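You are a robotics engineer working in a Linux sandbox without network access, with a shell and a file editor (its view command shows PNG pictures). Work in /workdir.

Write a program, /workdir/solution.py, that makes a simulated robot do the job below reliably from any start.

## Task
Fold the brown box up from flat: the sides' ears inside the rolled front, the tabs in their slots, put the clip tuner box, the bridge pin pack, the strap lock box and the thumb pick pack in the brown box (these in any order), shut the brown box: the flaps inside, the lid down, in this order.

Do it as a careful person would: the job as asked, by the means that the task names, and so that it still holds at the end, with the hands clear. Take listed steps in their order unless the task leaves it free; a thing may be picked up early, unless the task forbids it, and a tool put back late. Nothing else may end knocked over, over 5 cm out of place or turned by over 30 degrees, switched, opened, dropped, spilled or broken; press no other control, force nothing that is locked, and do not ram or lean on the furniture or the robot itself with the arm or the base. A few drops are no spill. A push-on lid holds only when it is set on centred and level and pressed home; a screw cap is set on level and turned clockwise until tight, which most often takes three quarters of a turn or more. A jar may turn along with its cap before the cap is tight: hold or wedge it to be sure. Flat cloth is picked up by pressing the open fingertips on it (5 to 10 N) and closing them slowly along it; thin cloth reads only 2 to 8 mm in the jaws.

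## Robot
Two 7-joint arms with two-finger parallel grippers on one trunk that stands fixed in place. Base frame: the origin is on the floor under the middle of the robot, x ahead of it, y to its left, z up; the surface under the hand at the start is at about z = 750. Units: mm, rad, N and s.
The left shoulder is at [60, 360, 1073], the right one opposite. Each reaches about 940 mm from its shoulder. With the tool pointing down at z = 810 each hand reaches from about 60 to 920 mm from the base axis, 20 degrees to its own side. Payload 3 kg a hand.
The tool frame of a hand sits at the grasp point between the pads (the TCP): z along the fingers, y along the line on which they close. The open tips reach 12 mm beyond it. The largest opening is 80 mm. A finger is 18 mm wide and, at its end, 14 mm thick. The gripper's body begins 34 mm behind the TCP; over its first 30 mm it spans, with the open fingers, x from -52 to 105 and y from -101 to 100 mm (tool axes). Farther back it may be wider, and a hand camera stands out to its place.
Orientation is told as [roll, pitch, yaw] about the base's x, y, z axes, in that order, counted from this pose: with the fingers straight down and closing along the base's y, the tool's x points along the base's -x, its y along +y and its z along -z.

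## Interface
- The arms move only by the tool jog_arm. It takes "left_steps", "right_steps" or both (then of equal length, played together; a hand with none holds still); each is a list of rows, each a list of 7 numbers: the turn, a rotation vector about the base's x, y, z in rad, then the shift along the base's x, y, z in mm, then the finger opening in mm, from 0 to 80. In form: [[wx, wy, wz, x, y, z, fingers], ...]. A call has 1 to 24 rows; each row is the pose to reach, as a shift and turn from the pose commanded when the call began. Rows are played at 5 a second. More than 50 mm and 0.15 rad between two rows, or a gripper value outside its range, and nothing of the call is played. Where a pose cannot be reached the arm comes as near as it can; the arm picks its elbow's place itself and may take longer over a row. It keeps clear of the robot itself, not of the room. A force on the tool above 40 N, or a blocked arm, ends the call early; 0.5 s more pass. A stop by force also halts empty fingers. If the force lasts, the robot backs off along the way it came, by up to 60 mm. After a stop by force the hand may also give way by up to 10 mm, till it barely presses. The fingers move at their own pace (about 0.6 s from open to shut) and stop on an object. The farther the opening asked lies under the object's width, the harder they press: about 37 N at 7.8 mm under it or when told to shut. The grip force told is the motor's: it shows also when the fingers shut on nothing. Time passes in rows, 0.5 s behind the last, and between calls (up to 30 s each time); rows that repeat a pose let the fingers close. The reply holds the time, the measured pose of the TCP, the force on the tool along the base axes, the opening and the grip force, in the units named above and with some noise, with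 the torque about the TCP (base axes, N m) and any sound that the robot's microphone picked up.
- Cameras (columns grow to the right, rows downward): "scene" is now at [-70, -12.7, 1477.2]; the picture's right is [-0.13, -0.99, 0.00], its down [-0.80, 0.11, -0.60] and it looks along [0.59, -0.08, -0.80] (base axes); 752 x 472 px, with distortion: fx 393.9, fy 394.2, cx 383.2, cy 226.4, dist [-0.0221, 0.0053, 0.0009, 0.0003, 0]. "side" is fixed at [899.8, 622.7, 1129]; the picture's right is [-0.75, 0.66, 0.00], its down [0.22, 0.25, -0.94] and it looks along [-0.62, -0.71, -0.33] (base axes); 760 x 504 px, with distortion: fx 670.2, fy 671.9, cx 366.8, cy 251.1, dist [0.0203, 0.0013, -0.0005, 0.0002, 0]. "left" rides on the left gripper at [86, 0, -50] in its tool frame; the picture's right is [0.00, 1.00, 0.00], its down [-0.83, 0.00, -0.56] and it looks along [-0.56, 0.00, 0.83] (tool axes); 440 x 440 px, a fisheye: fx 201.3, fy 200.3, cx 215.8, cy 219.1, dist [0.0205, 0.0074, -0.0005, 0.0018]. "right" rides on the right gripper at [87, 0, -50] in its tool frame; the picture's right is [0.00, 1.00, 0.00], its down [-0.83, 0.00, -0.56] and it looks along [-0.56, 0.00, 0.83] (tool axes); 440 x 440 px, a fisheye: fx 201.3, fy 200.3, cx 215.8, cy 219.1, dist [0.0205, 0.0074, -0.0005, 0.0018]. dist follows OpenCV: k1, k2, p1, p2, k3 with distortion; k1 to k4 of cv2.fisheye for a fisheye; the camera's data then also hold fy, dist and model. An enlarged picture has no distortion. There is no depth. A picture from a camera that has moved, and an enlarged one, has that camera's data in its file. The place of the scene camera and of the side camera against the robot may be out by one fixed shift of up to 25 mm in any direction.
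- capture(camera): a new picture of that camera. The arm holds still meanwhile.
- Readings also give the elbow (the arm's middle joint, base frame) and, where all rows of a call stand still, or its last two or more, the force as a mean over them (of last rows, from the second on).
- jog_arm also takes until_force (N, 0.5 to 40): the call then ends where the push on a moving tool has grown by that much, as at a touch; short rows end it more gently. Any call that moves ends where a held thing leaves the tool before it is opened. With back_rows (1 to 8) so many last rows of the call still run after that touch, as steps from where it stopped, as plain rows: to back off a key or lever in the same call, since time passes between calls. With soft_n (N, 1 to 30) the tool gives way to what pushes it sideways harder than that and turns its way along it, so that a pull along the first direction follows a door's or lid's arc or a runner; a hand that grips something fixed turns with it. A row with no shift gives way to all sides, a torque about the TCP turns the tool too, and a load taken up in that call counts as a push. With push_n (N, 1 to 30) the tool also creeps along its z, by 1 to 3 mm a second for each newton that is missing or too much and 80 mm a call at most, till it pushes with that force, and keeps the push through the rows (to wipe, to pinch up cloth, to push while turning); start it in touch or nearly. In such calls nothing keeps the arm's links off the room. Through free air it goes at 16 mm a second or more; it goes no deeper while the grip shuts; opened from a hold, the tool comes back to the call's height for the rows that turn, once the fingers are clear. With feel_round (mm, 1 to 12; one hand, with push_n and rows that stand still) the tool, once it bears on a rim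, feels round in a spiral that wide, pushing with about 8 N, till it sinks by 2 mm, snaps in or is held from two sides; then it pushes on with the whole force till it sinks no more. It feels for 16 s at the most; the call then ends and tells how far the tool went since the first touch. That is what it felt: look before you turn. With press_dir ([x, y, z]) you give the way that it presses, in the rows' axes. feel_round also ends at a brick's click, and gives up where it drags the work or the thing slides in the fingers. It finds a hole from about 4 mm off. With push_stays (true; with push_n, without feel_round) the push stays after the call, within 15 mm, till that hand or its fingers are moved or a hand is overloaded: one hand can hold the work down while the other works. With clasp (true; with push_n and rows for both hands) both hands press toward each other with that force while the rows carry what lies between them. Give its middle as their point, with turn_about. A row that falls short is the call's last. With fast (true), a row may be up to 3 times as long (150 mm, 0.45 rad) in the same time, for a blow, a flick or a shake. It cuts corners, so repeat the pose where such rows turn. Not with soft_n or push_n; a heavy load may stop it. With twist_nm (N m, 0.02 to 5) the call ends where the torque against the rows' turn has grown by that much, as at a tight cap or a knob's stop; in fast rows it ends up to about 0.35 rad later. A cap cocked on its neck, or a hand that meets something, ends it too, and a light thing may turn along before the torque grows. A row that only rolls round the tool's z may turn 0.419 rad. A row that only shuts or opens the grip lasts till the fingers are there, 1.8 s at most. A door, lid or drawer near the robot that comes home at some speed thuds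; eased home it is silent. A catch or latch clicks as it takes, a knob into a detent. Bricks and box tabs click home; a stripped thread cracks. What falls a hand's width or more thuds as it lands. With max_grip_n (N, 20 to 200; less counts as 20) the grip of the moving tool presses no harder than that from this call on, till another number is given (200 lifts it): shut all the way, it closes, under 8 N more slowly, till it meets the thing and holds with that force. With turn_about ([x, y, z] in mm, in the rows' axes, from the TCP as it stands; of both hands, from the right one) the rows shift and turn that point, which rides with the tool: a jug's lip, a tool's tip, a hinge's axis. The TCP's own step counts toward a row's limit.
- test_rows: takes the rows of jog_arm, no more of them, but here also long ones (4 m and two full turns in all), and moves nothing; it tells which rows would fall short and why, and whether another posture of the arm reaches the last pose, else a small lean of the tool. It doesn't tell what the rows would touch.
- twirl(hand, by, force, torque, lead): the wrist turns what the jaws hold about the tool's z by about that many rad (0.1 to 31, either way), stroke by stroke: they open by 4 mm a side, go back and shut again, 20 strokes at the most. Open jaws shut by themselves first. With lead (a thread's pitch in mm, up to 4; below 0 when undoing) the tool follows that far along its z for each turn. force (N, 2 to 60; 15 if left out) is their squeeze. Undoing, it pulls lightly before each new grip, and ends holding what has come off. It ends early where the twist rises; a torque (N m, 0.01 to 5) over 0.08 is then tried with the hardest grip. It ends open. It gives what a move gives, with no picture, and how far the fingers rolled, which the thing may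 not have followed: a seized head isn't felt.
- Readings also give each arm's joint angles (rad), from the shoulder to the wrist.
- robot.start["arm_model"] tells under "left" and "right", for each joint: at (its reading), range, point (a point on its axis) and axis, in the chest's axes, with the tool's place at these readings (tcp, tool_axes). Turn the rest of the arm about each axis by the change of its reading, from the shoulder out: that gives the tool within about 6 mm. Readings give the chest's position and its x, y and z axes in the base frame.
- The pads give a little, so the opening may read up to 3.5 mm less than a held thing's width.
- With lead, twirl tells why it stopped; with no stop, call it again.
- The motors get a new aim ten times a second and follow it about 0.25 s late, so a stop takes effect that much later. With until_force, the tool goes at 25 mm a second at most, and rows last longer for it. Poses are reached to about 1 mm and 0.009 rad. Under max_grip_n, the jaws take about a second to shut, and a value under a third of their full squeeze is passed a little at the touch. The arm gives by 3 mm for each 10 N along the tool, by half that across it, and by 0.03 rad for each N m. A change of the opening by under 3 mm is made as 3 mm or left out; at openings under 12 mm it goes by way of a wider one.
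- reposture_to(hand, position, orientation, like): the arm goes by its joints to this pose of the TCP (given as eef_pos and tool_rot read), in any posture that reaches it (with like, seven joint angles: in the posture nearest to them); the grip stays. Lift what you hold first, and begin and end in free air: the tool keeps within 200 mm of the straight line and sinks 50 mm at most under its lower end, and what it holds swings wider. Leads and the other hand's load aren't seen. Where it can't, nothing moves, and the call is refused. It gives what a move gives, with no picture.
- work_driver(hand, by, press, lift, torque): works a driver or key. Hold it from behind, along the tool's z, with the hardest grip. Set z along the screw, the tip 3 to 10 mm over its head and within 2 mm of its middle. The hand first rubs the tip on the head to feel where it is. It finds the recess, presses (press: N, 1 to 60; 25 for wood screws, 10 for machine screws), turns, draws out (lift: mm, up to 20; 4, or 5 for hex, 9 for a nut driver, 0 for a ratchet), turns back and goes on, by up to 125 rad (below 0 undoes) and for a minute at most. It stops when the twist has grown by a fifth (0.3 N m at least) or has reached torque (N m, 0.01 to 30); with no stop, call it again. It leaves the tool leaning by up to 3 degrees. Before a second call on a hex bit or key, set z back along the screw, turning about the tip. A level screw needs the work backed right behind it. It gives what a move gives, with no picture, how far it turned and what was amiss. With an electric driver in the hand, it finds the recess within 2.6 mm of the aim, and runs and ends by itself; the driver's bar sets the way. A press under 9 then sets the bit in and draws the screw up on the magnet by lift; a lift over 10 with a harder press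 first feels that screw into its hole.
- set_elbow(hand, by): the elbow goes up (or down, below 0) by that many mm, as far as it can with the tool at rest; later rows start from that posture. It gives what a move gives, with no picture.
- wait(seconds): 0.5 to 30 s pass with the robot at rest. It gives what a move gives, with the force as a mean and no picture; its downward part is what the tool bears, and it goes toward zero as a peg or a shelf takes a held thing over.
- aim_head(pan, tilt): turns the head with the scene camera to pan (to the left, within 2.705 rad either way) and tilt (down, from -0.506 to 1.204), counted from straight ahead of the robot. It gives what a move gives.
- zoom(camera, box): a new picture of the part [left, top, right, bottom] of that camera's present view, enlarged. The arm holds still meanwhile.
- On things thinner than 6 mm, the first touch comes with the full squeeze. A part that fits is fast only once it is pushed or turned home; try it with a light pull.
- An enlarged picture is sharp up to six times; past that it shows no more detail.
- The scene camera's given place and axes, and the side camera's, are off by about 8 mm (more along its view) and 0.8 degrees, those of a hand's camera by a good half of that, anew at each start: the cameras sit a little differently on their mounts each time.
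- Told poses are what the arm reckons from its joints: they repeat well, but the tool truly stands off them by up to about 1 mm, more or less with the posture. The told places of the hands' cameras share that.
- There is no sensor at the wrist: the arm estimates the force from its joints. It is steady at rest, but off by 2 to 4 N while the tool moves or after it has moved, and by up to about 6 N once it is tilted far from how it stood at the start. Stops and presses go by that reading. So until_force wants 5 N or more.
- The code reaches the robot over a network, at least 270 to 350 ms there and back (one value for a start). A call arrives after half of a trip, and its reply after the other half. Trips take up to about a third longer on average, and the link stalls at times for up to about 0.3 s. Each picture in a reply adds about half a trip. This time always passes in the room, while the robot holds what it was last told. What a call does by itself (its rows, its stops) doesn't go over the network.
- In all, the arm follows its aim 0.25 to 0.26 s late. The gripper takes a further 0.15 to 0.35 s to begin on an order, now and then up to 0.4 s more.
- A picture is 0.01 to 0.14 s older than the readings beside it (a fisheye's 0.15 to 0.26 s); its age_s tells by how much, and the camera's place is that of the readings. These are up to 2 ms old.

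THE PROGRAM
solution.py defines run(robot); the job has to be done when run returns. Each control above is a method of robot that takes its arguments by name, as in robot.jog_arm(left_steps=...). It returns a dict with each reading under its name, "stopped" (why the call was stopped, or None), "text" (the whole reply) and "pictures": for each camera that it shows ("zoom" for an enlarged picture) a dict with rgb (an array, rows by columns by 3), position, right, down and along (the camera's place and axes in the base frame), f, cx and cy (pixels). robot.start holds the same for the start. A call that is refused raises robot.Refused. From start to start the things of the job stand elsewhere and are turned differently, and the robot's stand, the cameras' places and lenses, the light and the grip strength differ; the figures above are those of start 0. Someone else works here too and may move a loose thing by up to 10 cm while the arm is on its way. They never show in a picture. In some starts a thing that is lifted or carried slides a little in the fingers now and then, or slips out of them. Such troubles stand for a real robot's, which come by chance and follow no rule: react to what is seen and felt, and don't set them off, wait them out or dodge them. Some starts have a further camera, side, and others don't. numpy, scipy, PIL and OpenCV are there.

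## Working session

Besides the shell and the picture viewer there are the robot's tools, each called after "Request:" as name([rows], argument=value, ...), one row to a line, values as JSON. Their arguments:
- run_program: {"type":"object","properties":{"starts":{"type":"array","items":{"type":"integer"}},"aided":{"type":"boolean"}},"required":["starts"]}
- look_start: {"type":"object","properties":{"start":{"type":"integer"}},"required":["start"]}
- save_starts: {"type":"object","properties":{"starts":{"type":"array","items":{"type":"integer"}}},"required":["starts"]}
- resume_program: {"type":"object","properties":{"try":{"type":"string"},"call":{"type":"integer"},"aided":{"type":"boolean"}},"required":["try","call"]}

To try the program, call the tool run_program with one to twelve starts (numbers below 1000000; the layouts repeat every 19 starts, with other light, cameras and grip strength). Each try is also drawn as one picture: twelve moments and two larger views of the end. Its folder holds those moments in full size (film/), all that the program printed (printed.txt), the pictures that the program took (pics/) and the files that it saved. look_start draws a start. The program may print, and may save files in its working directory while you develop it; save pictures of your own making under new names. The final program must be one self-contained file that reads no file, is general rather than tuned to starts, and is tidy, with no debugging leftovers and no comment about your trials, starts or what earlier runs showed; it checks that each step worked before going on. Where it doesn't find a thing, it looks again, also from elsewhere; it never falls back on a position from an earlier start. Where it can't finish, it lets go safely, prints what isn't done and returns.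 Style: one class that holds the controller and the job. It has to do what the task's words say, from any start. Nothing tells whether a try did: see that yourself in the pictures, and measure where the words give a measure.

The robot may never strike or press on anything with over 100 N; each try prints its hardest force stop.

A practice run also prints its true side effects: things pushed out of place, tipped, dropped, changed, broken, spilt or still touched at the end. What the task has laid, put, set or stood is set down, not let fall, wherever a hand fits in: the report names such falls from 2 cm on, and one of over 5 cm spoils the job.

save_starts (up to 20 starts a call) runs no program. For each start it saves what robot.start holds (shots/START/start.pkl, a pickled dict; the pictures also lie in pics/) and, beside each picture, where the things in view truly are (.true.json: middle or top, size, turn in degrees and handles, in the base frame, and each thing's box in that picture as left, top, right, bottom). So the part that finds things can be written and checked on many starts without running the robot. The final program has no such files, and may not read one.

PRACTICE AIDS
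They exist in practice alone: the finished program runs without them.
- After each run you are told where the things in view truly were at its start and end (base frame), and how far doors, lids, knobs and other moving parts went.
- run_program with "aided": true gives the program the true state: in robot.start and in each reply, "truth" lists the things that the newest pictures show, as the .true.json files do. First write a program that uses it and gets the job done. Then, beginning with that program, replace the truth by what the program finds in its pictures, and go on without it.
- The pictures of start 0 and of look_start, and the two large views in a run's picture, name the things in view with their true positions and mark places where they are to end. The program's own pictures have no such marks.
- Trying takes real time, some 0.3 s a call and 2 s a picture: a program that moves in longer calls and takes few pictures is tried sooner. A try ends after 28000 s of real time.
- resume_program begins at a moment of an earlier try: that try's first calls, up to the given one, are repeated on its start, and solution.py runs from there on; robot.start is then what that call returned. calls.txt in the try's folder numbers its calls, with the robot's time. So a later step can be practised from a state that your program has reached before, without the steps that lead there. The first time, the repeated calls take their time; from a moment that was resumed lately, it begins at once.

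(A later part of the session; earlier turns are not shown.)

View /tmp/v.png

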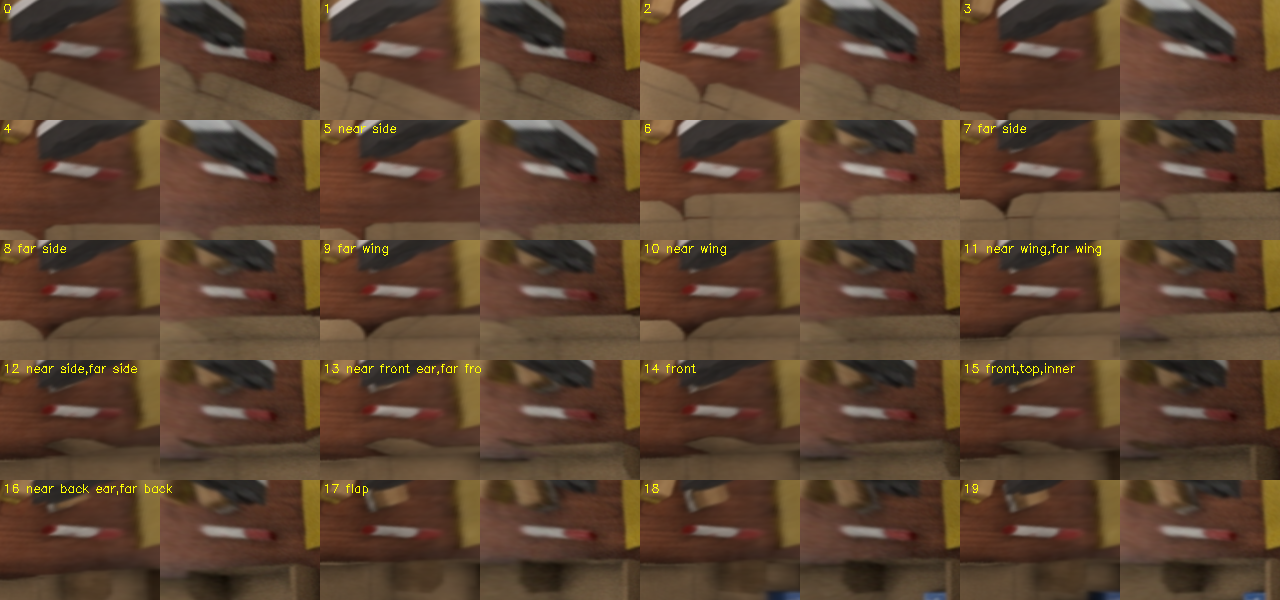

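```bash
cd /workdir; cp -r fin fin_088 2>/dev/null; cd fin; wc -l *.py; cat job.py
```

```text
  1428 P.py
   165 dev.py
   104 geo.py
   779 job.py
    42 kb.py
    28 kc.py
    26 kd.py
    21 ke.py
     9 kf.py
    21 kg.py
     9 kh.py
    29 kmap.py
    33 krec.py
   124 ksim.py
   234 pose.py
    24 probe.py
    11 pshow.py
   311 see.py
    30 show.py
     2 sub.py
    23 t3.py
     9 t5.py
    31 t6.py
    18 t7.py
    17 t8.py
    16 top.py
    21 x1.py
    11 x2.py
    11 x3.py
    16 x4.py
  3603 total


# ---------------------------------------------------------------- the robot and its job

class BoxPacker:
    """Moves both arms, keeps track of the box and the goods, and does the job step by step."""

    def __init__(self, robot):
        self.robot, self.reading = robot, robot.start
        self.aims = {hand: (*self.measured(hand), self.width(hand)) for hand in HANDS}
        self.errors = {hand: np.zeros(6) for hand in HANDS}
        self.box = self.edge = self.work = None
        self.card, self.goods, self.views, self.bumps = {}, {}, [], []
        self.posture, self.clicks = dict(POSTURE), 0

    # ------------------------------------------------------------ moving

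    def measured(self, hand):
        turn = Rotation.from_euler('xyz', self.reading[hand + '_tool_rot']).as_matrix()
        return vec(*self.reading[hand + '_eef_pos']), turn @ DOWN

    def width(self, hand):
        return self.reading[hand + '_width']

    def height(self, hand):
        """Of the fingertips over the bench, with the fingers pointing down."""
        return self.reading[hand + '_eef_pos'][2] - BENCH_Z - 12

    def sync(self, hands):
        for hand in hands:
            self.aims[hand] = *self.measured(hand), self.aims[hand][2]

    def play(self, rows, **options):
        """Plays a list of poses of the base frame for each hand, up to a touch if one is asked for."""
        count = max(map(len, rows.values()))
        while count:
            steps = {}
            for hand, poses in rows.items():
                poses = rows[hand] = poses + poses[-1:] * (count - len(poses))
                place, axes, _ = self.aims[hand]
                steps[hand + '_steps'] = [vec(*rotvec(a @ axes.T), *(p - place), w).tolist() for p, a, w in poses[:24]]
            self.reading = self.robot.jog_arm(**steps, **options)
            self.clicks += (self.reading.get('heard') or '').count('click')
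            stop, short = self.reading['stopped'] or '', 'out of reach' in self.reading['text']
            played = min(count, int(stop.split('row ')[1].split()[0]) if 'row ' in stop else 24)
            self.aims.update({hand: poses[played - 1] for hand, poses in rows.items()})
            if stop or short:
                miss = max(np.linalg.norm(self.aims[hand][0] - self.measured(hand)[0]) for hand in rows)
                self.sync(rows)
                if 'until_force' in options and not short and 'left the tool' not in stop:
                    return
                if stop and 'left the tool' not in stop or short and miss > 12:
                    raise RuntimeError(stop or 'out of reach')
            rows = {hand: poses[played:] or poses[-1:] for hand, poses in rows.items()}
            count -= played

    def rows(self, hand, poses, step, turn):
        """Even rows from a hand's aim through poses of the base frame."""
        rows = [self.aims[hand]]
        for place, axes, opening in poses:
            start, first, _ = rows[-1]
            twist = rotvec(axes @ first.T)
            count = int(np.ceil(max(np.linalg.norm(place - start) / step, np.linalg.norm(twist) / turn, 1e-9)))
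            rows += [(start + (place - start) * k, rot(twist * k) @ first, opening)
                     for k in np.arange(1, count + 1) / count]
        return rows[1:]

    def move(self, paths, step=40, frame=None, **options):
        """Moves the hands through poses of the box frame, by at most step mm a row."""
        self.play({hand: self.rows(hand, [in_base(frame or self.box, pose) for pose in poses], step, .14)
                   for hand, poses in paths.items()}, **options)

    def travel(self, paths, frame=None):
        """Moves the hands quickly through free air, turning each wrist the way that it can go."""
        rows = {hand: [] for hand in paths}
        for hand, poses in paths.items():
            start, (yaw, lean) = self.aims[hand][0], yaw_and_lean(hand, self.aims[hand][1])
            for pose in poses:
                place, axes, opening = in_base(frame or self.box, pose)
                last_yaw, last_lean = yaw_and_lean(hand, axes)
                turn = np.radians(abs(last_yaw - yaw)) + np.linalg.norm(last_lean - lean)
                count = int(np.ceil(max(np.linalg.norm(place - start) / 80, turn / .38, 1e-9)))
                rows[hand] += [(start + (place - start) * k,
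                                rot(lean + (last_lean - lean) * k) @ tool(yaw + (last_yaw - yaw) * k), opening)
                               for k in np.arange(1, count + 1) / count]
                if len(poses) > 1:
                    rows[hand].append(rows[hand][-1])
                start, yaw, lean = place, last_yaw, last_lean
        self.play(rows, fast=True)
        self.sync(paths)
        self.ease_elbows()

    def ease_elbows(self):
        """Lifts the right elbow if it has sunk behind the trunk, and swings the left one out if that arm is cramped."""
        x, _, z = self.reading['right_elbow']
        if x < -120 and z < 1080:
            self.reading = self.robot.set_elbow(hand=RIGHT, by=1190 - z)
        joints = self.reading['left_joint angles']
        if abs(joints[1]) < .35 and joints[3] > 2.75:
            self.reading = self.robot.set_elbow(hand=LEFT, by=-55)

    def aim(self, hand):
        return in_frame(self.box, self.aims[hand])

    def abreast(self):
        """The far and the near hand when both work side by side, so that the arms do not cross."""
        return HANDS if self.edge['yaw'] > -25 else HANDS[::-1]

    def enter(self, poses):
        """Takes both hands from home to poses over the box, the left one last."""
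        self.travel({hand: [waypoint(hand, self.box, poses[hand])] + [poses[hand]] * (hand == RIGHT) for hand in HANDS})
        self.travel({LEFT: [poses[LEFT]]})

    def go_home(self):
        """Takes both hands up and to their ends of the box, the left one first, and resets the elbows."""
        frame = {**self.box, 'yaw': self.edge['yaw']}
        poses = {hand: in_frame(frame, self.aims[hand]) for hand in HANDS}
        above = {hand: shifted(pose, z=max(0, 100 - pose[0][2])) for hand, pose in poses.items()}
        above[LEFT] = roomy(LEFT, frame, above[LEFT])
        away = [hand for hand in HANDS if np.linalg.norm(poses[hand][0] - home(hand, frame)[0]) > 25]
        with suppress(RuntimeError):
            if away:
                ways = {hand: [waypoint(hand, frame, above[hand])] for hand in away}
                self.travel({hand: [above[hand]] + ways[hand] * (hand == LEFT) for hand in away}, frame)
                self.travel({hand: ways[hand] * (hand == RIGHT) + [home(hand, frame)] for hand in away}, frame)
        for hand in HANDS:
            place, axes, _ = in_base(frame, home(hand, frame))
            drift = np.abs(vec(*self.reading[hand + '_joint angles']) - self.posture[hand])
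            if self.height(hand) < 60:
                raise RuntimeError(f'the {hand} hand does not come free')
            if drift[1] > .15 or drift[2] > .7 or np.linalg.norm(self.aims[hand][0] - place) > 30:
                self.reading = self.robot.reposture_to(
                    hand=hand, position=place.tolist(), like=self.posture[hand],
                    orientation=Rotation.from_matrix(axes @ DOWN).as_euler('xyz').tolist())
                self.sync([hand])

    def swing_elbow(self, out):
        self.posture[RIGHT] = ELBOW_OUT if out else POSTURE[RIGHT]
        self.go_home()

    def let_go(self):
        """Sets down what is held, opens the fingers and draws both hands back along them."""
        with suppress(self.robot.Refused):
            self.ease_elbows()
        self.sync(HANDS)
        for hand in [hand for hand in HANDS if self.reading[hand + '_grasp_force'] > 5 and self.width(hand) > 1.5]:
            with suppress(RuntimeError):
                if self.width(hand) > 20:
                    self.move({hand: [shifted(self.aim(hand), z=min(0, 6 - self.height(hand)))]}, 5, until_force=6)
            with suppress(RuntimeError):
                self.move({hand: [opened(self.aim(hand), min(80, max(24, self.width(hand) + 12)))] * 3})
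        for hand in HANDS[::-1]:
            with suppress(RuntimeError):
                free = shifted(self.aim(hand), -20 * (self.height(hand) < -2))
                self.move({hand: [free, shifted(free, *(-45 * free[1][:, 2]))]}, 15)

    # ------------------------------------------------------------ looking

    def view(self, hand):
        picture = self.robot.capture(camera=hand)['pictures'][hand]
        return corrected(make_view(hand, picture, self.card.get(hand)), self.errors[hand])

    def survey(self):
        """Finds the blank, the bench's edge and the goods, and calibrates the hand cameras."""
        for head in (None, (0, .9), (.45, .85), (-.45, .85)):
            if head:
                self.robot.aim_head(pan=head[0], tilt=head[1])
            scene = make_view('scene', self.robot.capture(camera='scene')['pictures']['scene'])
            box = search_box([scene], {'x': 500, 'y': -50, 'yaw': 0}, 350, 66)
            frame = frame_at(box, 0, 70, -np.clip(box['yaw'], -30, 30))
            self.travel({hand: [roomy(hand, frame, (vec(20, y, 290), tool(), 80))]
                         for hand, y in ((LEFT, 210), (RIGHT, -210))}, frame)
            views = [self.view(hand) for hand in HANDS]
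            self.box, _, agreement = fit_box(views, search_box(views, box, 120, 30), ['x', 'y', 'yaw'], HANDS)
            rise, self.edge = find_edge(views, self.box)
            if agreement < .6 or rise < 30:
                continue
            self.go_home()
            views += [self.view(hand) for hand in HANDS]
            self.box, errors, agreement = fit_box(views, self.box, ['x', 'y', 'yaw'], HANDS, (20, 12, 8, 5, 3, 3))
            if agreement > .75:
                break
        else:
            raise RuntimeError('the flat box was not found')
        self.errors, self.card = errors, {view['camera']: view['colour'] for view in views}
        self.views = [corrected(view, errors[view['camera']]) for view in views]
        self.edge = find_edge(self.views[:2], self.box)[1]
        self.work = work_place(self.box, self.edge)
        for name in GOODS:
            self.spot(name, self.views)

    def look(self, expected):
        """Measures the box's place and the angles of the panels that a step should have folded."""
        self.views = [self.view(hand) for hand in HANDS]
        if self.clicks:
            self.box.update(ROLLED)
            expected = {name: angle for name, angle in expected.items() if name not in ROLLED}
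        for reach in (0, 130, 300):
            box = {**self.box, **expected}
            if reach:
                box = search_box(self.views, box, reach, 30)
            box = fit_box(self.views, box, ['x', 'y', 'yaw'], reaches=(20, 12, 8, 5))[0]
            box = likeliest(self.views, box, [{name: k * angle for name, angle in expected.items()} for k in arc(1, 0, .1)])
            for name, angle in expected.items():
                angles = sorted(arc(angle, min(0, self.box.get(name, 0)), 6), key=lambda a: abs(a - box[name]))
                box = likeliest(self.views, box, [{name: a} for a in angles])
            box, _, agreement = fit_box(self.views, box, ['x', 'y', 'yaw', *expected], reaches=(8, 5, 3, 3))
            if agreement > .6:
                self.box = box
                return
        raise RuntimeError('the box was not found')

    def spot(self, name, views, around=None, reach=300):
        """Notes where one of the goods lies, if a view shows it near a point or below its camera."""
        found = [find_good(view, name, view['position'] if around is None else around, reach) for view in views]
        score, good = max(found, key=lambda pair: pair[0])
        if score > .6:
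            self.goods[name] = good
        return score > .6

    def find(self, name):
        """Looks for one of the goods from one place after another."""
        self.go_home()
        if self.spot(name, [self.view(hand) for hand in HANDS]):
            return
        for hand, y in ((RIGHT, -40), (LEFT, 240), (RIGHT, -330), (LEFT, 520)):
            self.travel({hand: [roomy(hand, self.box, (vec(70, y, 230), tool(), 80))]})
            found = self.spot(name, [self.view(hand)])
            self.go_home()
            if found:
                return
        raise RuntimeError(f'the {name} was not found')

    # ------------------------------------------------------------ doing and checking

    def achieve(self, what, done, step, expected=None, attempts=3):
        """Repeats a step until the cameras show that it is done."""
        for _ in range(attempts):
            if done():
                return
            try:
                step()
                self.go_home()
                self.look(expected or {})
            except (RuntimeError, self.robot.Refused) as trouble:
                print(f'Trouble while trying to {what}: {trouble}')
                self.let_go()
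                self.go_home()
                self.look(expected or {})
        if not done():
            raise RuntimeError(f'could not {what}')

    def crease(self, step, expected, share=.6):
        """Repeats a step until its panels stay folded by a share of the expected angles."""
        def cleared_step():
            if not self.clicks:
                self.clear_way()
            step()

        self.achieve('fold the ' + ' and '.join(expected),
                     lambda: all(self.box.get(name, 0) > share * angle for name, angle in expected.items()),
                     cleared_step, expected)

    def run(self):
        jobs = [('folding the box up', self.fold_up), ('packing the goods', self.pack), ('shutting the box', self.shut)]
        try:
            while jobs:
                jobs[0][1]()
                jobs.pop(0)
        except (RuntimeError, self.robot.Refused) as trouble:
            print(f'Not done: {", ".join(name for name, _ in jobs)} ({trouble}).')
            if self.box:
                with suppress(RuntimeError, self.robot.Refused):
                    self.let_go()
                    self.go_home()

    def fold_up(self):
        """Creases each panel far enough to stay, rolls the front over the ears and latches it."""
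        self.survey()
        self.achieve("bring the blank to the bench's edge", self.overhangs, self.push_to_edge, attempts=6)
        self.crease(self.hook_near_side, {'near side': 44})
        self.achieve('push the blank back', lambda: place_in(self.box, self.work)[0] < 10, self.push_back)
< truncated lines 315-550 >
...al(tips, 0, -122, FRONT, 20, 40)
        self.grip(LEFT, wing, 30, {RIGHT: [pin(60)]})
        self.move({RIGHT: pressing(pin)}, 25)
        self.move({LEFT: [lifted(angle) for angle in [3, *arc(8, 49, 6)] + [49] * 12 + [*arc(43, 17, 6)]]}, 48)
        self.move({RIGHT: [pin(z) for z in (3, 30, 70)], LEFT: [lifted(angle) for angle in (17, 17, 12, 7, 2, 0)]})
        self.release(LEFT, 30)

    def roll_front(self):
        """Folds the front up over the ears, rolls it inward and presses its tabs into their slots."""
        def outer(angle, bite=4):
            return against((0, FRONT_Y, HALF), FRONT, angle, 105.3, np.interp(angle, (50, 90), (25, 20)), 0, bite=bite)

        def upper(angle, bite=3):
            return against((0, -88.5, 51.3), FRONT, angle, 52, np.interp(angle, (110, 170), (20, 10)), 0,
                           np.interp(angle, (140, 190), (13, 8)), bite)

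        def astride(y, z, lean):
            return at((0, y, z), tool(0, lean, FRONT), (0, -22, 12), 44)

        side, first = (vec(69.5, 45, 37), facing(BACK, 20), 0), self.box['front']
        if self.box.get('top', 0) < 25:
            self.grip(LEFT, side, 44, {RIGHT: [shifted(outer(first, -14), z=30)]})
            self.move({RIGHT: [outer(first, bite) for bite in (-14, -3, 1)] + [outer(angle) for angle in arc(first + 5, 92, 9)]
                       + [upper(angle) for angle in [*arc(110, 200)] + [200] * 6]}, 28)
            self.move({RIGHT: [upper(angle, 0) for angle in (170, 140, 115)] + [outer(85, 0), outer(70, 0), outer(60, -10),
                                                                                 shifted(outer(60, -10), y=-25, z=20)]})
            self.travel({RIGHT: [astride(-195, 95, 20)]})
        else:
            self.grip(LEFT, side, 44, {RIGHT: [astride(-195, 95, 20)]})
        self.move({RIGHT: [astride(*pose) for pose in ((-195, 50, 25), (-150, 55, 25), (-115, 48, 25), (-102, 41, 25),
                                                       (-94, 35, 23), (-93.5, 31, 14), (-93.5, 28, 7))]}, 22)
        free = opened(side, 30)
        self.move({LEFT: [free, free, shifted(free, z=45), shifted(free, y=90, z=80)]})
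        self.latch()

    def latch(self):
        """Squeezes the rolled front flat, then presses on it in a loose hold until the tabs click, and once more."""
        def fingers(z, opening):
            return vec(0, -71.5, z + 12), tool(), opening

        self.move({RIGHT: [fingers(29, 44), fingers(29, 27), fingers(29, 27), fingers(12, 27)]}, 8)
        for _ in range(5):
            self.move({RIGHT: [fingers(12, 0)] * 3})
            if self.width(RIGHT) < 10.5:
                break
            self.move({RIGHT: [fingers(12, min(80, self.width(RIGHT) + 6))] * 2})
        for opening in (9.3, 9.3, 8.6, 9.9, 8, 9.3):
            latched = self.clicks > 1
            self.move({RIGHT: [fingers(12, 15)] * 2 + [fingers(z, opening) for z in (12, 12, 0, 0, 0, 7)]}, 3)
            if latched:
                break
        self.release(RIGHT, 80)
        self.box.update(frame_at(self.box, 0, 16.8))

    def fold_flap(self):
        """Squares the box up and pitches it until the left hand can take the flat flap, then overfolds the flap."""
        def pitched(pose, angle):
            return shifted(hinged(pose, -93, angle, 0), z=.6 * angle)

        ready, shares = pitched(flap_grip(50, 42), 30), np.arange(1, 9) / 8
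        self.grip(RIGHT, FRONT_GRIP, 34, {})
        self.box.update(frame_at(self.work, np.clip(440 - self.work['x'], 0, 40), place_in(self.work, self.box)[1] - 18))
        self.travel({LEFT: [(vec(0, 330, 330), tool(0, 30, BACK), 50), ready]})
        self.move({RIGHT: [pitched(FRONT_GRIP, angle) for angle in arc(7, 30, 7)]}, 15)
        self.move({LEFT: [pitched(flap_grip(50), 30)]}, 25)
        self.move({LEFT: [pitched(flap_grip(), 30)] * 2})
        self.move({RIGHT: [pitched(FRONT_GRIP, 30 - 30 * k) for k in shares],
                   LEFT: [pitched(on_flap(flap_grip(), 70 * k, 8 * k), 30 - 30 * k) for k in shares]}, 48)
        free = opened(FRONT_GRIP, 30)
        self.move({RIGHT: [free, free, shifted(free, z=70), shifted(free, y=-80, z=100)]})
        self.move({LEFT: [on_flap(flap_grip(), angle, 8) for angle in [*arc(70, 120, 7)] + [120] * 10 + [*arc(120, 62, 7)]]
                   + [on_flap(flap_grip(20, back), 62, 8) for back in (0, 0, 60)]})

    # ------------------------------------------------------------ the goods

    def packed(self, name):
        if name not in self.goods:
            return False
        x, y, _ = to_frame(self.box, good_corners(name, self.goods[name])).T
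        return abs(x).max() < 63 and -78 < y.min() and y.max() < 85

    def hand_for(self, good):
        return RIGHT if place_in(self.box, good)[1] < 80 else LEFT

    def obstacles(self, name):
        """Points of the raised panels and of the goods other than one."""
        borders = box_borders(self.box)[0]
        return np.vstack([borders[borders[:, 2] > BENCH_Z + 8],
                          *[good_outline(other, good) for other, good in self.goods.items() if other != name]])

    def awkwardness(self, name, grip):
        """0 for a grip that suits the packing, 1 for one that only serves to shift the thing, more without finger room."""
        return (2 * meets(self.obstacles(name), grip, 24, grip['across'] + 50)
                + bool(grip['lean'] or grip['across'] != GOODS[name][2]))

    def grip_for(self, name, lean=0):
        """The best grip on one of the goods, leaning at least as asked."""
        good = self.goods[name]
        hand = self.hand_for(good)
        lean = max(lean, needed_lean(hand, good), key=abs)
        yaw = outward_yaw(hand, good) if lean else 45 if hand == RIGHT else -45
        return min(grips_on(name, good, yaw, lean), key=partial(self.awkwardness, name))

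    def pick(self, name, grip):
        """Looks at one of the goods from close by and takes it up; gives the hand and the grip as it was taken."""
        hand = self.hand_for(self.goods.pop(name))
        aside = in_base(self.box, roomy(RIGHT, self.box, shifted(home(RIGHT, self.box), y=-90)))
        self.travel({RIGHT: [in_frame(grip, aside)], hand: [over_good(grip, 61, 80)]}, grip)
        if not self.spot(name, [self.view(hand)], (grip['x'], grip['y']), 130):
            raise RuntimeError(f'the {name} does not lie where it was seen')
        seen = grips_on(name, self.goods[name], grip['yaw'], grip['lean'])[0]
        if np.hypot(*place_in(grip, seen)[:2]) > 25 or seen['across'] != grip['across']:
            raise RuntimeError(f'the {name} has moved')
        self.move({hand: [over_good(seen, 26, seen['across'] + 14)] * 2}, frame=seen)
        if not self.lower(hand, seen, 0, seen['across'] + 14, 4):
            raise RuntimeError('a finger came down on something')
        del self.goods[name]
        self.move({hand: [over_good(seen, 0, 0)] * 3}, frame=seen)
        if abs(self.width(hand) - seen['across'] + 1) > 5:
            raise RuntimeError(f'the {name} is not between the fingers')
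        self.move({hand: [over_good(seen, 61, 0)]}, frame=seen)
        return hand, seen

    def lower(self, hand, grip, z, opening, slack):
        """Goes down over a grip frame until a touch; tells whether the hand came within slack of height z."""
        for _ in range(2):
            self.move({hand: [over_good(grip, z, opening)]}, 5, grip, until_force=8)
            above = self.height(hand) + 12 - over_good(grip, z, 0)[0][2]
            if above < min(slack, 9):
                break
        return above < slack

    def carry(self, name, grip, target, floor=0):
        """Sets one of the goods down at a frame, or back where it was if something is in the way."""
        hand, origin = self.pick(name, grip)
        for grip, z in (({**origin, **target}, floor), (origin, 0)):
            self.travel({hand: [over_good(grip, 61, 0)]}, grip)
            down = self.width(hand) > 20 and self.lower(hand, grip, z - 3, 0, 25 if z else 12)
            if self.width(hand) < 20:
                raise RuntimeError(f'the {name} slipped out')
            if down:
                break
            self.move({hand: [over_good(grip, 61, 0)]}, frame=grip)
        else:
            raise RuntimeError(f'the {name} cannot be set down')
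        self.release(hand, grip['across'] + 6)
        self.goods[name] = frame_at(grip, 0, 0, 90 * (grip['across'] > grip['along']))
        return hand

    def put_in(self, name):
        """Sets one of the goods into its place in the box, by way of a better spot if it lies awkwardly."""
        if name not in self.goods:
            self.find(name)
        grip = self.grip_for(name)
        if self.awkwardness(name, grip) % 2:
            self.set_aside(name, np.vstack([box_borders({**self.box, **frame})[0] for frame in with_room(self.box)]), 54)
            return
        hand = self.carry(name, grip, frame_at(self.box, *GOODS[name][3]), 2 * HALF)
        self.travel({hand: [(vec(60, 0, 150), tool(), 80)]})
        view = self.view(hand)
        for inside in [other for other in GOODS if self.packed(other)]:
            del self.goods[inside]
            self.spot(inside, [view], (self.box['x'], self.box['y']), 80)

    def blocking(self):
        """The goods that lie where the blank or the fingers have to go, those with finger room first."""
        for name in GOODS:
            self.spot(name, self.views)
        way = self.way()
        return sorted((name for name, good in self.goods.items() if meets(way, good, *vec(*GOODS[name][0][:2]) + 10)),
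                      key=lambda name: self.awkwardness(name, self.grip_for(name)))

    def clear_way(self):
        self.achieve('clear the way', lambda: not self.blocking(), lambda: self.set_aside(self.blocking()[0], self.way(), 16),
                     attempts=8)

    def set_aside(self, name, way, margin):
        """Carries one of the goods to a bare patch off a way, near by and within easy reach if it can."""
        good, obstacles = self.goods[name], self.obstacles(name)
        hand = self.hand_for(good)
        grips = {lean: self.grip_for(name, lean) for lean in range(-24, 29, 4)}
        spots = [frame_at(self.edge, x, y) for x in range(40, 400, 10) for y in range(-600, 750, 10)]
        spots = [spot for spot in spots if self.hand_for(spot) == hand and 240 < reach_to(hand, spot) < 835]
        for spot in sorted(spots, key=lambda spot: np.hypot(*place_in(good, spot)[:2]) + 15 * max(
                0, 330 - reach_to(hand, spot), reach_to(hand, spot) - 745) + 200 * (place_in(self.edge, spot)[0] > 275)):
            grip = grips[needed_lean(hand, spot)]
            along, across = grip['along'], grip['across']
            for spot['yaw'] in [outward_yaw(hand, spot)] if grip['lean'] else spot['yaw'] + vec(0, 90 if hand == RIGHT else -90):
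                if meets(obstacles, spot, along + margin, across + 54) or meets(way, spot, along + 22, across + 22):
                    continue
                patch = grid(spot, arc(-along / 2 - 4, along / 2 + 4, 4), arc(-across / 2 - 28, across / 2 + 28, 4))
                needed = (np.abs(to_frame(spot, patch)[..., 1]) < across / 2 + 5) | (to_frame(self.edge, patch)[..., 0] > 290)
                hidden = np.all(np.abs(to_frame(grip, patch)[..., :2]) < (along / 2 + 12, across / 2 + 12), -1)
                if np.all(hidden | ~needed) or self.free(patch[needed & ~hidden], 'cloth') > .96:
                    self.carry(name, grip, spot)
                    return
        raise RuntimeError('there is no free room on the bench')

    def free(self, points, *also):
        """The share of points of the bench at which the better view shows nothing but wood, board or the like."""
        return max(sum(sample(view[ground], project(view, points)) for ground in ('wood', 'card', *also)).clip(0, 1).mean()
                   for view in self.views)

    # ------------------------------------------------------------ the lid

    def lid_angle(self):
        return self.box.get('back', 0) + self.box.get('lid', 0)

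    def raise_lid(self):
        """Pushes the back ears in, then swings the lid up by its flap, kept taut so that the back wall rises with it."""
        def held(lid, opening=0, back=0):
            return on_flap(flap_grip(opening, back + 4), 72 - .34 * lid, lid, min(3, lid / 15))

        self.grip(RIGHT, shifted(SIDE_GRIP, y=55), 30, {LEFT: [tips(0, 118, BACK, 10, 30, 70)]})
        self.move({LEFT: [tips(0, y, BACK, 10, 30, z) for y, z in ((118, 25), (91, 25), (91, 25), (108, 70))]}, 15)
        self.travel({LEFT: [held(0, 30, 50)]})
        self.move({LEFT: [held(0, 30)], RIGHT: [shifted(SIDE_GRIP, y=55, z=-2)]}, 20)
        self.move({LEFT: [held(0)] * 2})
        self.move({LEFT: [held(lid) for lid in [*arc(6, 92, 9)] + [92] * 8 + [*arc(83, 38, 9)]]
                   + [held(38, 24, back) for back in (0, 0, 60)]})
        self.release(RIGHT, 30)

    def close_lid(self):
        """Swings the lid over with the left hand and presses it down while the right tucks the flap in."""
        def behind(angle, bite=2):
            return against(on_lid(angle, 0), BACK, angle, FLAP_Y - LID_Y, 25, 0, np.interp(angle, (60, 110), (18, 35)), bite)

        def in_front(y, z, lean):
            return at((0, y, z), facing(FRONT, lean), (-8.8, 0, 12), 0)

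        first, free = min(self.lid_angle() - 4, 110), opened(SIDE_GRIP, 30)
        self.grip(RIGHT, SIDE_GRIP, 30, {LEFT: [shifted(behind(first, -25), z=70)]})
        self.move({LEFT: [behind(first, -25)] + [behind(angle) for angle in arc(first, 120, 9)]})
        self.travel({LEFT: [opened(on_top(118, 30, 125), 0)]})
        self.move({LEFT: [on_top(118, 30, 125)] * 2})
        self.move({LEFT: [on_top(120, 33, 100), on_top(124, 33, 78), on_top(130, 33)]}, 20)
        self.move({RIGHT: [free, free, shifted(free, y=-22, z=38), shifted(free, y=-60, z=48),
                           in_front(-170, 72, 17)]}, 35)
        self.move({LEFT: [on_top(139, 32), on_top(148, 30), on_top(162, 25)]}, 10)
        self.move({RIGHT: [in_front(-120, 60, 20), in_front(-90, 58, 20), in_front(-79, 57, 20)]}, 12)
        self.move({LEFT: [on_top(166, 24), on_top(171, 24)]}, 5)
        self.move({RIGHT: [in_front(-100, 62, 20), in_front(-140, 110, 20)]}, 25)
        self.push_lid_home()

    def push_lid_home(self):
        self.move({LEFT: [on_top(175, 14), on_top(180, 6), on_top(181.5, 4), on_top(181.5, 4)]}, 4)
        self.move({LEFT: [shifted(on_top(180, 4), z=z) for z in (5, 80)]}, 25)

    def press_lid(self):
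        self.travel({LEFT: [shifted(on_top(170, 14), z=70)]})
        self.push_lid_home()

    def lid_is_down(self):
        """Looks across the box, where a lid that gapes stands out against the bench."""
        self.travel({LEFT: [(vec(-110, 40, 170), tool(), 80)]})
        self.look(SHUT)
        self.go_home()
        return self.lid_angle() > 175


def run(robot):
    BoxPacker(robot).run()
```

```bash
cd /workdir/fin; sed -n 312,555p job.py
```

```text
        self.achieve('swing the lid over', lambda: self.lid_angle() > 150, self.close_lid, SHUT, 4)
        self.achieve('press the lid down', self.lid_is_down, self.press_lid)

    # ------------------------------------------------------------ placing the blank

    def overhangs(self):
        (x, _, yaw), (least, most) = place_in(self.edge, self.box), hooking_range(self.edge)
        return least < x < most and abs(yaw) < 2.5 and not self.shift(9)

    def shift(self, slack=0):
        """How far the blank is to be pushed lengthwise now: not by a trifle, off the bench or deeper into it."""
        shift = place_in(slide_plan(self.box, self.edge)[0][-1], self.work)[1]
        before, after = (place_in(self.edge, frame_at(self.box, 0, y))[0] for y in (0, shift))
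        trifle = -np.interp(self.work['x'], (380, 440), (12, 33)) - slack < shift < 33 + slack
        return shift * (not trifle and 60 < after < before + abs(shift) / 7)

    def contacts(self):
        """The contacts for the slide to the edge that have free room, lie within easy reach and far apart."""
        def cost(hand, contact):
            reaches = [reach_to(hand, frame, *contact) for frame in frames]
            spots = [frame_at(frame, *beside_blank(hand, contact, 8, 0)[0][:2]) for frame in frames]
            patches = [grid(spot, np.arange(-20, 21, 2), np.arange(-16, 17, 2))
                       for spot in spots if place_in(self.edge, spot)[0] > 30]
            bare, flat = (min([self.free(patch, *also) for patch in patches], default=1) for also in ([], ['cloth']))
            return (3 * max(0, 340 - min(reaches)) + max(0, max(reaches) - 740)
                    + np.interp(abs(contact[1]), (0, 70, 340), (160, 27, 0)) + 1000 * max(0, .97 - bare)
                    + 5000 * max(0, .97 - flat) + 2000 * sum(meets([bump], spots[0], 30, 30) for bump in self.bumps))

        frames, choices = slide_plan(self.box, self.edge)
        return min(choices, key=lambda choice: sum(cost(*item) for item in choice.items()))

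    def way(self):
        """Points of the bench that the blank or the fingers have yet to pass over."""
        frames, fingers = [self.box], []
        if self.box.get('near side', 0) < 25:
            shift = self.shift()
            frames = [frame_at(self.box, 0, y) for y in arc(0, shift, 30)]
            frames += slide_plan(frames[-1], self.edge)[0]
            if shift:
                fingers = [fingertips(self.box, behind_blank(shift, 8, 0))]
            else:
                fingers = [fingertips(frame, beside_blank(*item, 8, 0)) for item in self.contacts().items() for frame in frames]
        back = 0 if 'far side' in self.box else place_in(frames[-1], self.work)[0]
        return np.vstack([swept(frames + with_room(frames[-1]) + with_room(frame_at(frames[-1], back, 0))), *fingers])

    def skim(self, fingers):
        """Lowers fingertips beside the blank; gives the heights to ask for that keep them just clear of the bench."""
        self.travel({hand: [finger(50)] for hand, finger in fingers.items()})
        for _ in range(2):
            self.move({hand: [finger(6)] for hand, finger in fingers.items()}, 5, until_force=8)
            blocked = [hand for hand in fingers if hand in (self.reading['stopped'] or '')]
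            if not blocked:
                self.move({hand: [finger(z) for z in (3, 1.5, 1.5, 1.5)] for hand, finger in fingers.items()})
                blocked = [hand for hand in fingers if self.height(hand) > 3.5]
                break
        if blocked:
            self.bumps += [self.aims[hand][0] for hand in blocked]
            raise RuntimeError('a finger came down on something')
        return {hand: 2.3 - self.height(hand) for hand in fingers}

    def push_to_edge(self):
        self.clear_way()
        if self.shift():
            self.push_along(self.shift())
        else:
            self.push_sideways()

    def push_sideways(self):
        """Slides and turns the blank with two fingertips far apart on its outline."""
        def finger(hand, gap, z):
            return beside_blank(hand, contacts[hand], gap, z)

        frames, contacts = slide_plan(self.box, self.edge)[0], self.contacts()
        z = self.skim({hand: partial(finger, hand, 8) for hand in HANDS})
        self.move({hand: [finger(hand, 8, z[hand])] for hand in HANDS})
        paths = {hand: [in_base(frame, finger(hand, 0, z[hand])) for frame in frames] for hand in HANDS}
        count = 1 + int(max(np.linalg.norm(path[1][0] - path[2][0]) for path in paths.values()) / 10)
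        self.play({hand: self.rows(hand, path[:1], 6, 1) + [
            (a[0] + (b[0] - a[0]) * k, b[1], 0) for a, b in zip(path, path[1:]) for k in np.arange(1, count + 1) / count]
            for hand, path in paths.items()})
        self.box.update(frames[-1])
        self.move({hand: [finger(hand, 6, z[hand] + 3), finger(hand, 6, 40)] for hand in HANDS}, 30)

    def push_along(self, shift):
        """Slides the blank lengthwise with two fingertips on its end."""
        hand, fingers = RIGHT if shift > 0 else LEFT, partial(behind_blank, shift)
        z = self.skim({hand: partial(fingers, 8)})[hand]
        self.move({hand: [fingers(8, z), fingers(-abs(shift), z), fingers(6 - abs(shift), z + 3)]}, 10)
        self.box.update(frame_at(self.box, 0, shift))

    def push_back(self):
        """Pushes the blank away from the edge by its raised near side."""
        self.clear_way()
        side = partial(against, (-SIDE_X, 70, HALF), NEAR, self.box['near side'], SIDE_D, 5, 80, 14)
        shift, hand = place_in(self.box, self.work)[0], max(HANDS, key=lambda hand: reach_to(hand, self.box, -120, 70))
        self.travel({hand: [waypoint(hand, self.box, side(-12)), shifted(side(-12), z=50)]})
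        self.move({hand: [side(-12)]}, 25)
        self.move({hand: [side(0), shifted(side(0), shift), shifted(side(0), shift - 26)]}, 12)
        self.box.update(frame_at(self.box, shift, 0))

    # ------------------------------------------------------------ folding

    def hook_near_side(self):
        """Folds the overhanging near side up from below while the left hand pins the floor."""
        def hook(angle, bite=3.5):
            return against((-SIDE_X, y, HALF), NEAR, angle, SIDE_D, 25, 0, bite=bite, floor=-50)

        y = np.clip(-40 - self.box['y'], -40, 60)
        pin = partial(tips, 10, min(y + 30, 50), FAR, 16, 80)
        self.enter({LEFT: pin(45), RIGHT: shifted(hook(0, -11), z=60)})
        self.move({LEFT: pressing(pin), RIGHT: [shifted(hook(0, -11), z=z) for z in (30, 12, 8)] + [hook(0, -5)]}, 25)
        self.move({RIGHT: [hook(0, -2), hook(0, 1)] + [hook(angle) for angle in (4, *arc(13, 88), 88)]}, 28)
        self.move({RIGHT: [hook(angle, 0) for angle in (75, 60, 45)] + [hook(38, -14)]})

    def tilt(self, g, hinge_x, pin_y, opening, lean, top, y):
        """Starts a crease: pins a far (g = 1) or near panel and tilts the blank up by its other side."""
        def hook(angle, bite=2, give=10):
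            c, s = cos_sin(angle)
            hinge = g * (hinge_x - (SIDE_X + hinge_x) * c), y, HALF + (SIDE_X + hinge_x) * s
            return against(hinge, out, side + angle + give, SIDE_D, 25 + .35 * angle, 0, 40, bite, 5, g < 0)

        out, side = (NEAR, self.box['near side']) if g > 0 else (FAR, self.box['far side'])
        pin = partial(tips, g * (hinge_x + 13), pin_y, 180 - out, lean, opening)
        other, hand = self.abreast() if hinge_x == SIDE_X else HANDS
        while y > -30 and reach_to(hand, self.box, -g * 216, y) > 780:
            y -= 5
        self.enter({other: pin(70), hand: shifted(hook(0, -28, 0), z=60)})
        self.move({other: pressing(pin), hand: [shifted(hook(0, -26, 0), z=10), hook(0, -10, 0)]}, 25)
        self.move({hand: [hook(0, 0, 6), hook(0, 3, 22), hook(3, 3, 18)]
                   + [hook(angle) for angle in (*arc(8, top, 8), top)]}, 30)
        self.move({hand: [hook(angle, 0, 3) for angle in arc(top - 10, 15, 10)] + [hook(10, -15, 0), hook(0, -26, 0)]}, 45)
        self.move({other: [pin(17)]}, 6)

    def fold(self, g, kind, y, opening, top, from_home=True):
        """Folds the far (g = 1) or near side or wing to an angle while the other hand pins the blank."""
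        def hook(angle, bite=3.5):
            lean = np.interp(angle, (20, 70, 125), (7, 14, 20) if g > 0 else (18, 18, 21))
            return against((g * hinge_x, y + stagger, HALF), out, angle, depth, lean, opening,
                           np.interp(angle, (100, 150), (12, 7)), bite)

        hand, other = self.abreast()[::g]
        out, name = (FAR, 'far ' + kind) if g > 0 else (NEAR, 'near ' + kind)
        hinge_x, depth, spread, clear = (SIDE_X, SIDE_D, 80, 70) if kind == 'side' else (WING_X, WING_D, 60, 62)
        stagger, hold = (23 if hand == LEFT else -23, 6) if top > 120 else (0, 1)
        pin_x = -12 * g if g > 0 or self.box['far ' + kind] > 65 else 22 if kind == 'side' else 26
        pin = partial(tips, pin_x, y - stagger, 180 - out, 17 + g, spread)
        first, rest = self.box[name], .52 * top - 4
        hover = {hand: shifted(hook(first, -11), z=clear - 7), other: pin(clear)}
        if from_home:
            self.enter(hover)
        else:
            self.travel({key: [pose] for key, pose in hover.items()})
        self.move({other: pressing(pin), hand: [shifted(hook(first, -11), z=10), hook(first, -9)]}, 25)
        self.move({hand: [hook(first, -3), hook(first, 1)] + [hook(angle) for angle in arc(first + 6, top)]
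                   + [hook(top)] * hold}, 28)
        self.move({hand: [hook(angle, 0) for angle in arc(top - 14, rest, 17)] + [hook(rest - 4, -12)]})
        free = hook(rest - 4, -14)
        self.move({hand: [shifted(free, z=max(10, clear + 14 - free[0][2]))], other: [pin(clear)]})
        if kind == 'side' and top > 120:
            self.box.update({ear: -28 for ear, panel in PANELS.items() if panel[0] == name})

    def fold_pair(self, kind, y, opening, top):
        """Overfolds both sides or both wings, so that they spring back to upright."""
        todo = [g for g, name in ((-1, 'near '), (1, 'far ')) if self.box[name + kind] < top / 2]
        for g in todo:
            self.fold(g, kind, y, opening, top, g == todo[0])

    def fold_ears(self, f):
        """Overfolds the front (f = -1) or back ears inward while the other hand holds the box."""
        def finger(g, angle, up=0, gap=0):
            c, s = cos_sin(angle)
            x, y = (vec(g * SIDE_X, f * EAR_Y) + 42 * vec(-g * s, f * c)
                    + (HALF + gap + 15.3 * abs(c) + 8.5 * abs(s)) * vec(g * c, f * s))
            return tips(x, y, out, lean, 0, z + up)

        hand, out, lean, z, top = (RIGHT, FRONT, 14, 18, 160) if f < 0 else (LEFT, BACK, 22, 23, 178)
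        pin = partial(tips, 0, 120, FAR, 0, 80)
        if f < 0:
            self.travel({RIGHT: [finger(1, -45, 70, 8)], LEFT: [pin(120), pin(62)]})
            self.move({LEFT: pressing(pin), RIGHT: [finger(1, -45, 20, 8), finger(1, -45, 0, 8)]}, 25)
        else:
            self.grip(RIGHT, FRONT_GRIP, 34, {LEFT: [finger(1, -45, 45, 8)]})
        for g in (1, -1):
            self.move({hand: [finger(g, -45, 45, 8)] * (g < 0) + [finger(g, -45, 0, 8)]
                       + [finger(g, angle) for angle in [*arc(-45, top, 20)] + [top] * 5 + [*arc(top - 25, 90, 25)]]
                       + [finger(g, 80, 10, 3), finger(g, 80, 45, 3)]}, 32)
        if f > 0:
            self.release(RIGHT, 30)

    def grip(self, hand, pose, opening, others):
        """Takes hold of a wall from above, while the other hand travels."""
        self.travel({hand: [opened(shifted(pose, z=50), opening)], **others})
        self.move({hand: [opened(pose, opening)]}, 25)
        self.move({hand: [pose] * 2})
        if not 1.2 < self.width(hand) < 14:
            raise RuntimeError('the wall is not between the fingers')

    def release(self, hand, opening):
        free = opened(self.aim(hand), opening)
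        self.move({hand: [free, free, shifted(free, z=50)]})

    def tilt_over_front(self):
        """Starts the front's crease: pins the front and tilts the blank up by a wing."""
        def lifted(angle):
            return hinged(hinged(wing, BACK_Y, min(1, angle / 20)), FRONT_Y, angle)

        wing, pin = (vec(WING_X, 270, 27), facing(BACK, 24), 0), partial(tips, 0, -122, FRONT, 20, 40)
        self.grip(LEFT, wing, 30, {RIGHT: [pin(60)]})
        self.move({RIGHT: pressing(pin)}, 25)
        self.move({LEFT: [lifted(angle) for angle in [3, *arc(8, 49, 6)] + [49] * 12 + [*arc(43, 17, 6)]]}, 48)
        self.move({RIGHT: [pin(z) for z in (3, 30, 70)], LEFT: [lifted(angle) for angle in (17, 17, 12, 7, 2, 0)]})
        self.release(LEFT, 30)

    def roll_front(self):
        """Folds the front up over the ears, rolls it inward and presses its tabs into their slots."""
        def outer(angle, bite=4):
            return against((0, FRONT_Y, HALF), FRONT, angle, 105.3, np.interp(angle, (50, 90), (25, 20)), 0, bite=bite)

        def upper(angle, bite=3):
            return against((0, -88.5, 51.3), FRONT, angle, 52, np.interp(angle, (110, 170), (20, 10)), 0,
                           np.interp(angle, (140, 190), (13, 8)), bite)

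        def astride(y, z, lean):
            return at((0, y, z), tool(0, lean, FRONT), (0, -22, 12), 44)

        side, first = (vec(69.5, 45, 37), facing(BACK, 20), 0), self.box['front']
        if self.box.get('top', 0) < 25:
            self.grip(LEFT, side, 44, {RIGHT: [shifted(outer(first, -14), z=30)]})
            self.move({RIGHT: [outer(first, bite) for bite in (-14, -3, 1)] + [outer(angle) for angle in arc(first + 5, 92, 9)]
                       + [upper(angle) for angle in [*arc(110, 200)] + [200] * 6]}, 28)
            self.move({RIGHT: [upper(angle, 0) for angle in (170, 140, 115)] + [outer(85, 0), outer(70, 0), outer(60, -10),
                                                                                 shifted(outer(60, -10), y=-25, z=20)]})
            self.travel({RIGHT: [astride(-195, 95, 20)]})
        else:
            self.grip(LEFT, side, 44, {RIGHT: [astride(-195, 95, 20)]})
        self.move({RIGHT: [astride(*pose) for pose in ((-195, 50, 25), (-150, 55, 25), (-115, 48, 25), (-102, 41, 25),
                                                       (-94, 35, 23), (-93.5, 31, 14), (-93.5, 28, 7))]}, 22)
        free = opened(side, 30)
        self.move({LEFT: [free, free, shifted(free, z=45), shifted(free, y=90, z=80)]})
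        self.latch()

    def latch(self):
        """Squeezes the rolled front flat, then presses on it in a loose hold until the tabs click, and once more."""
        def fingers(z, opening):
```

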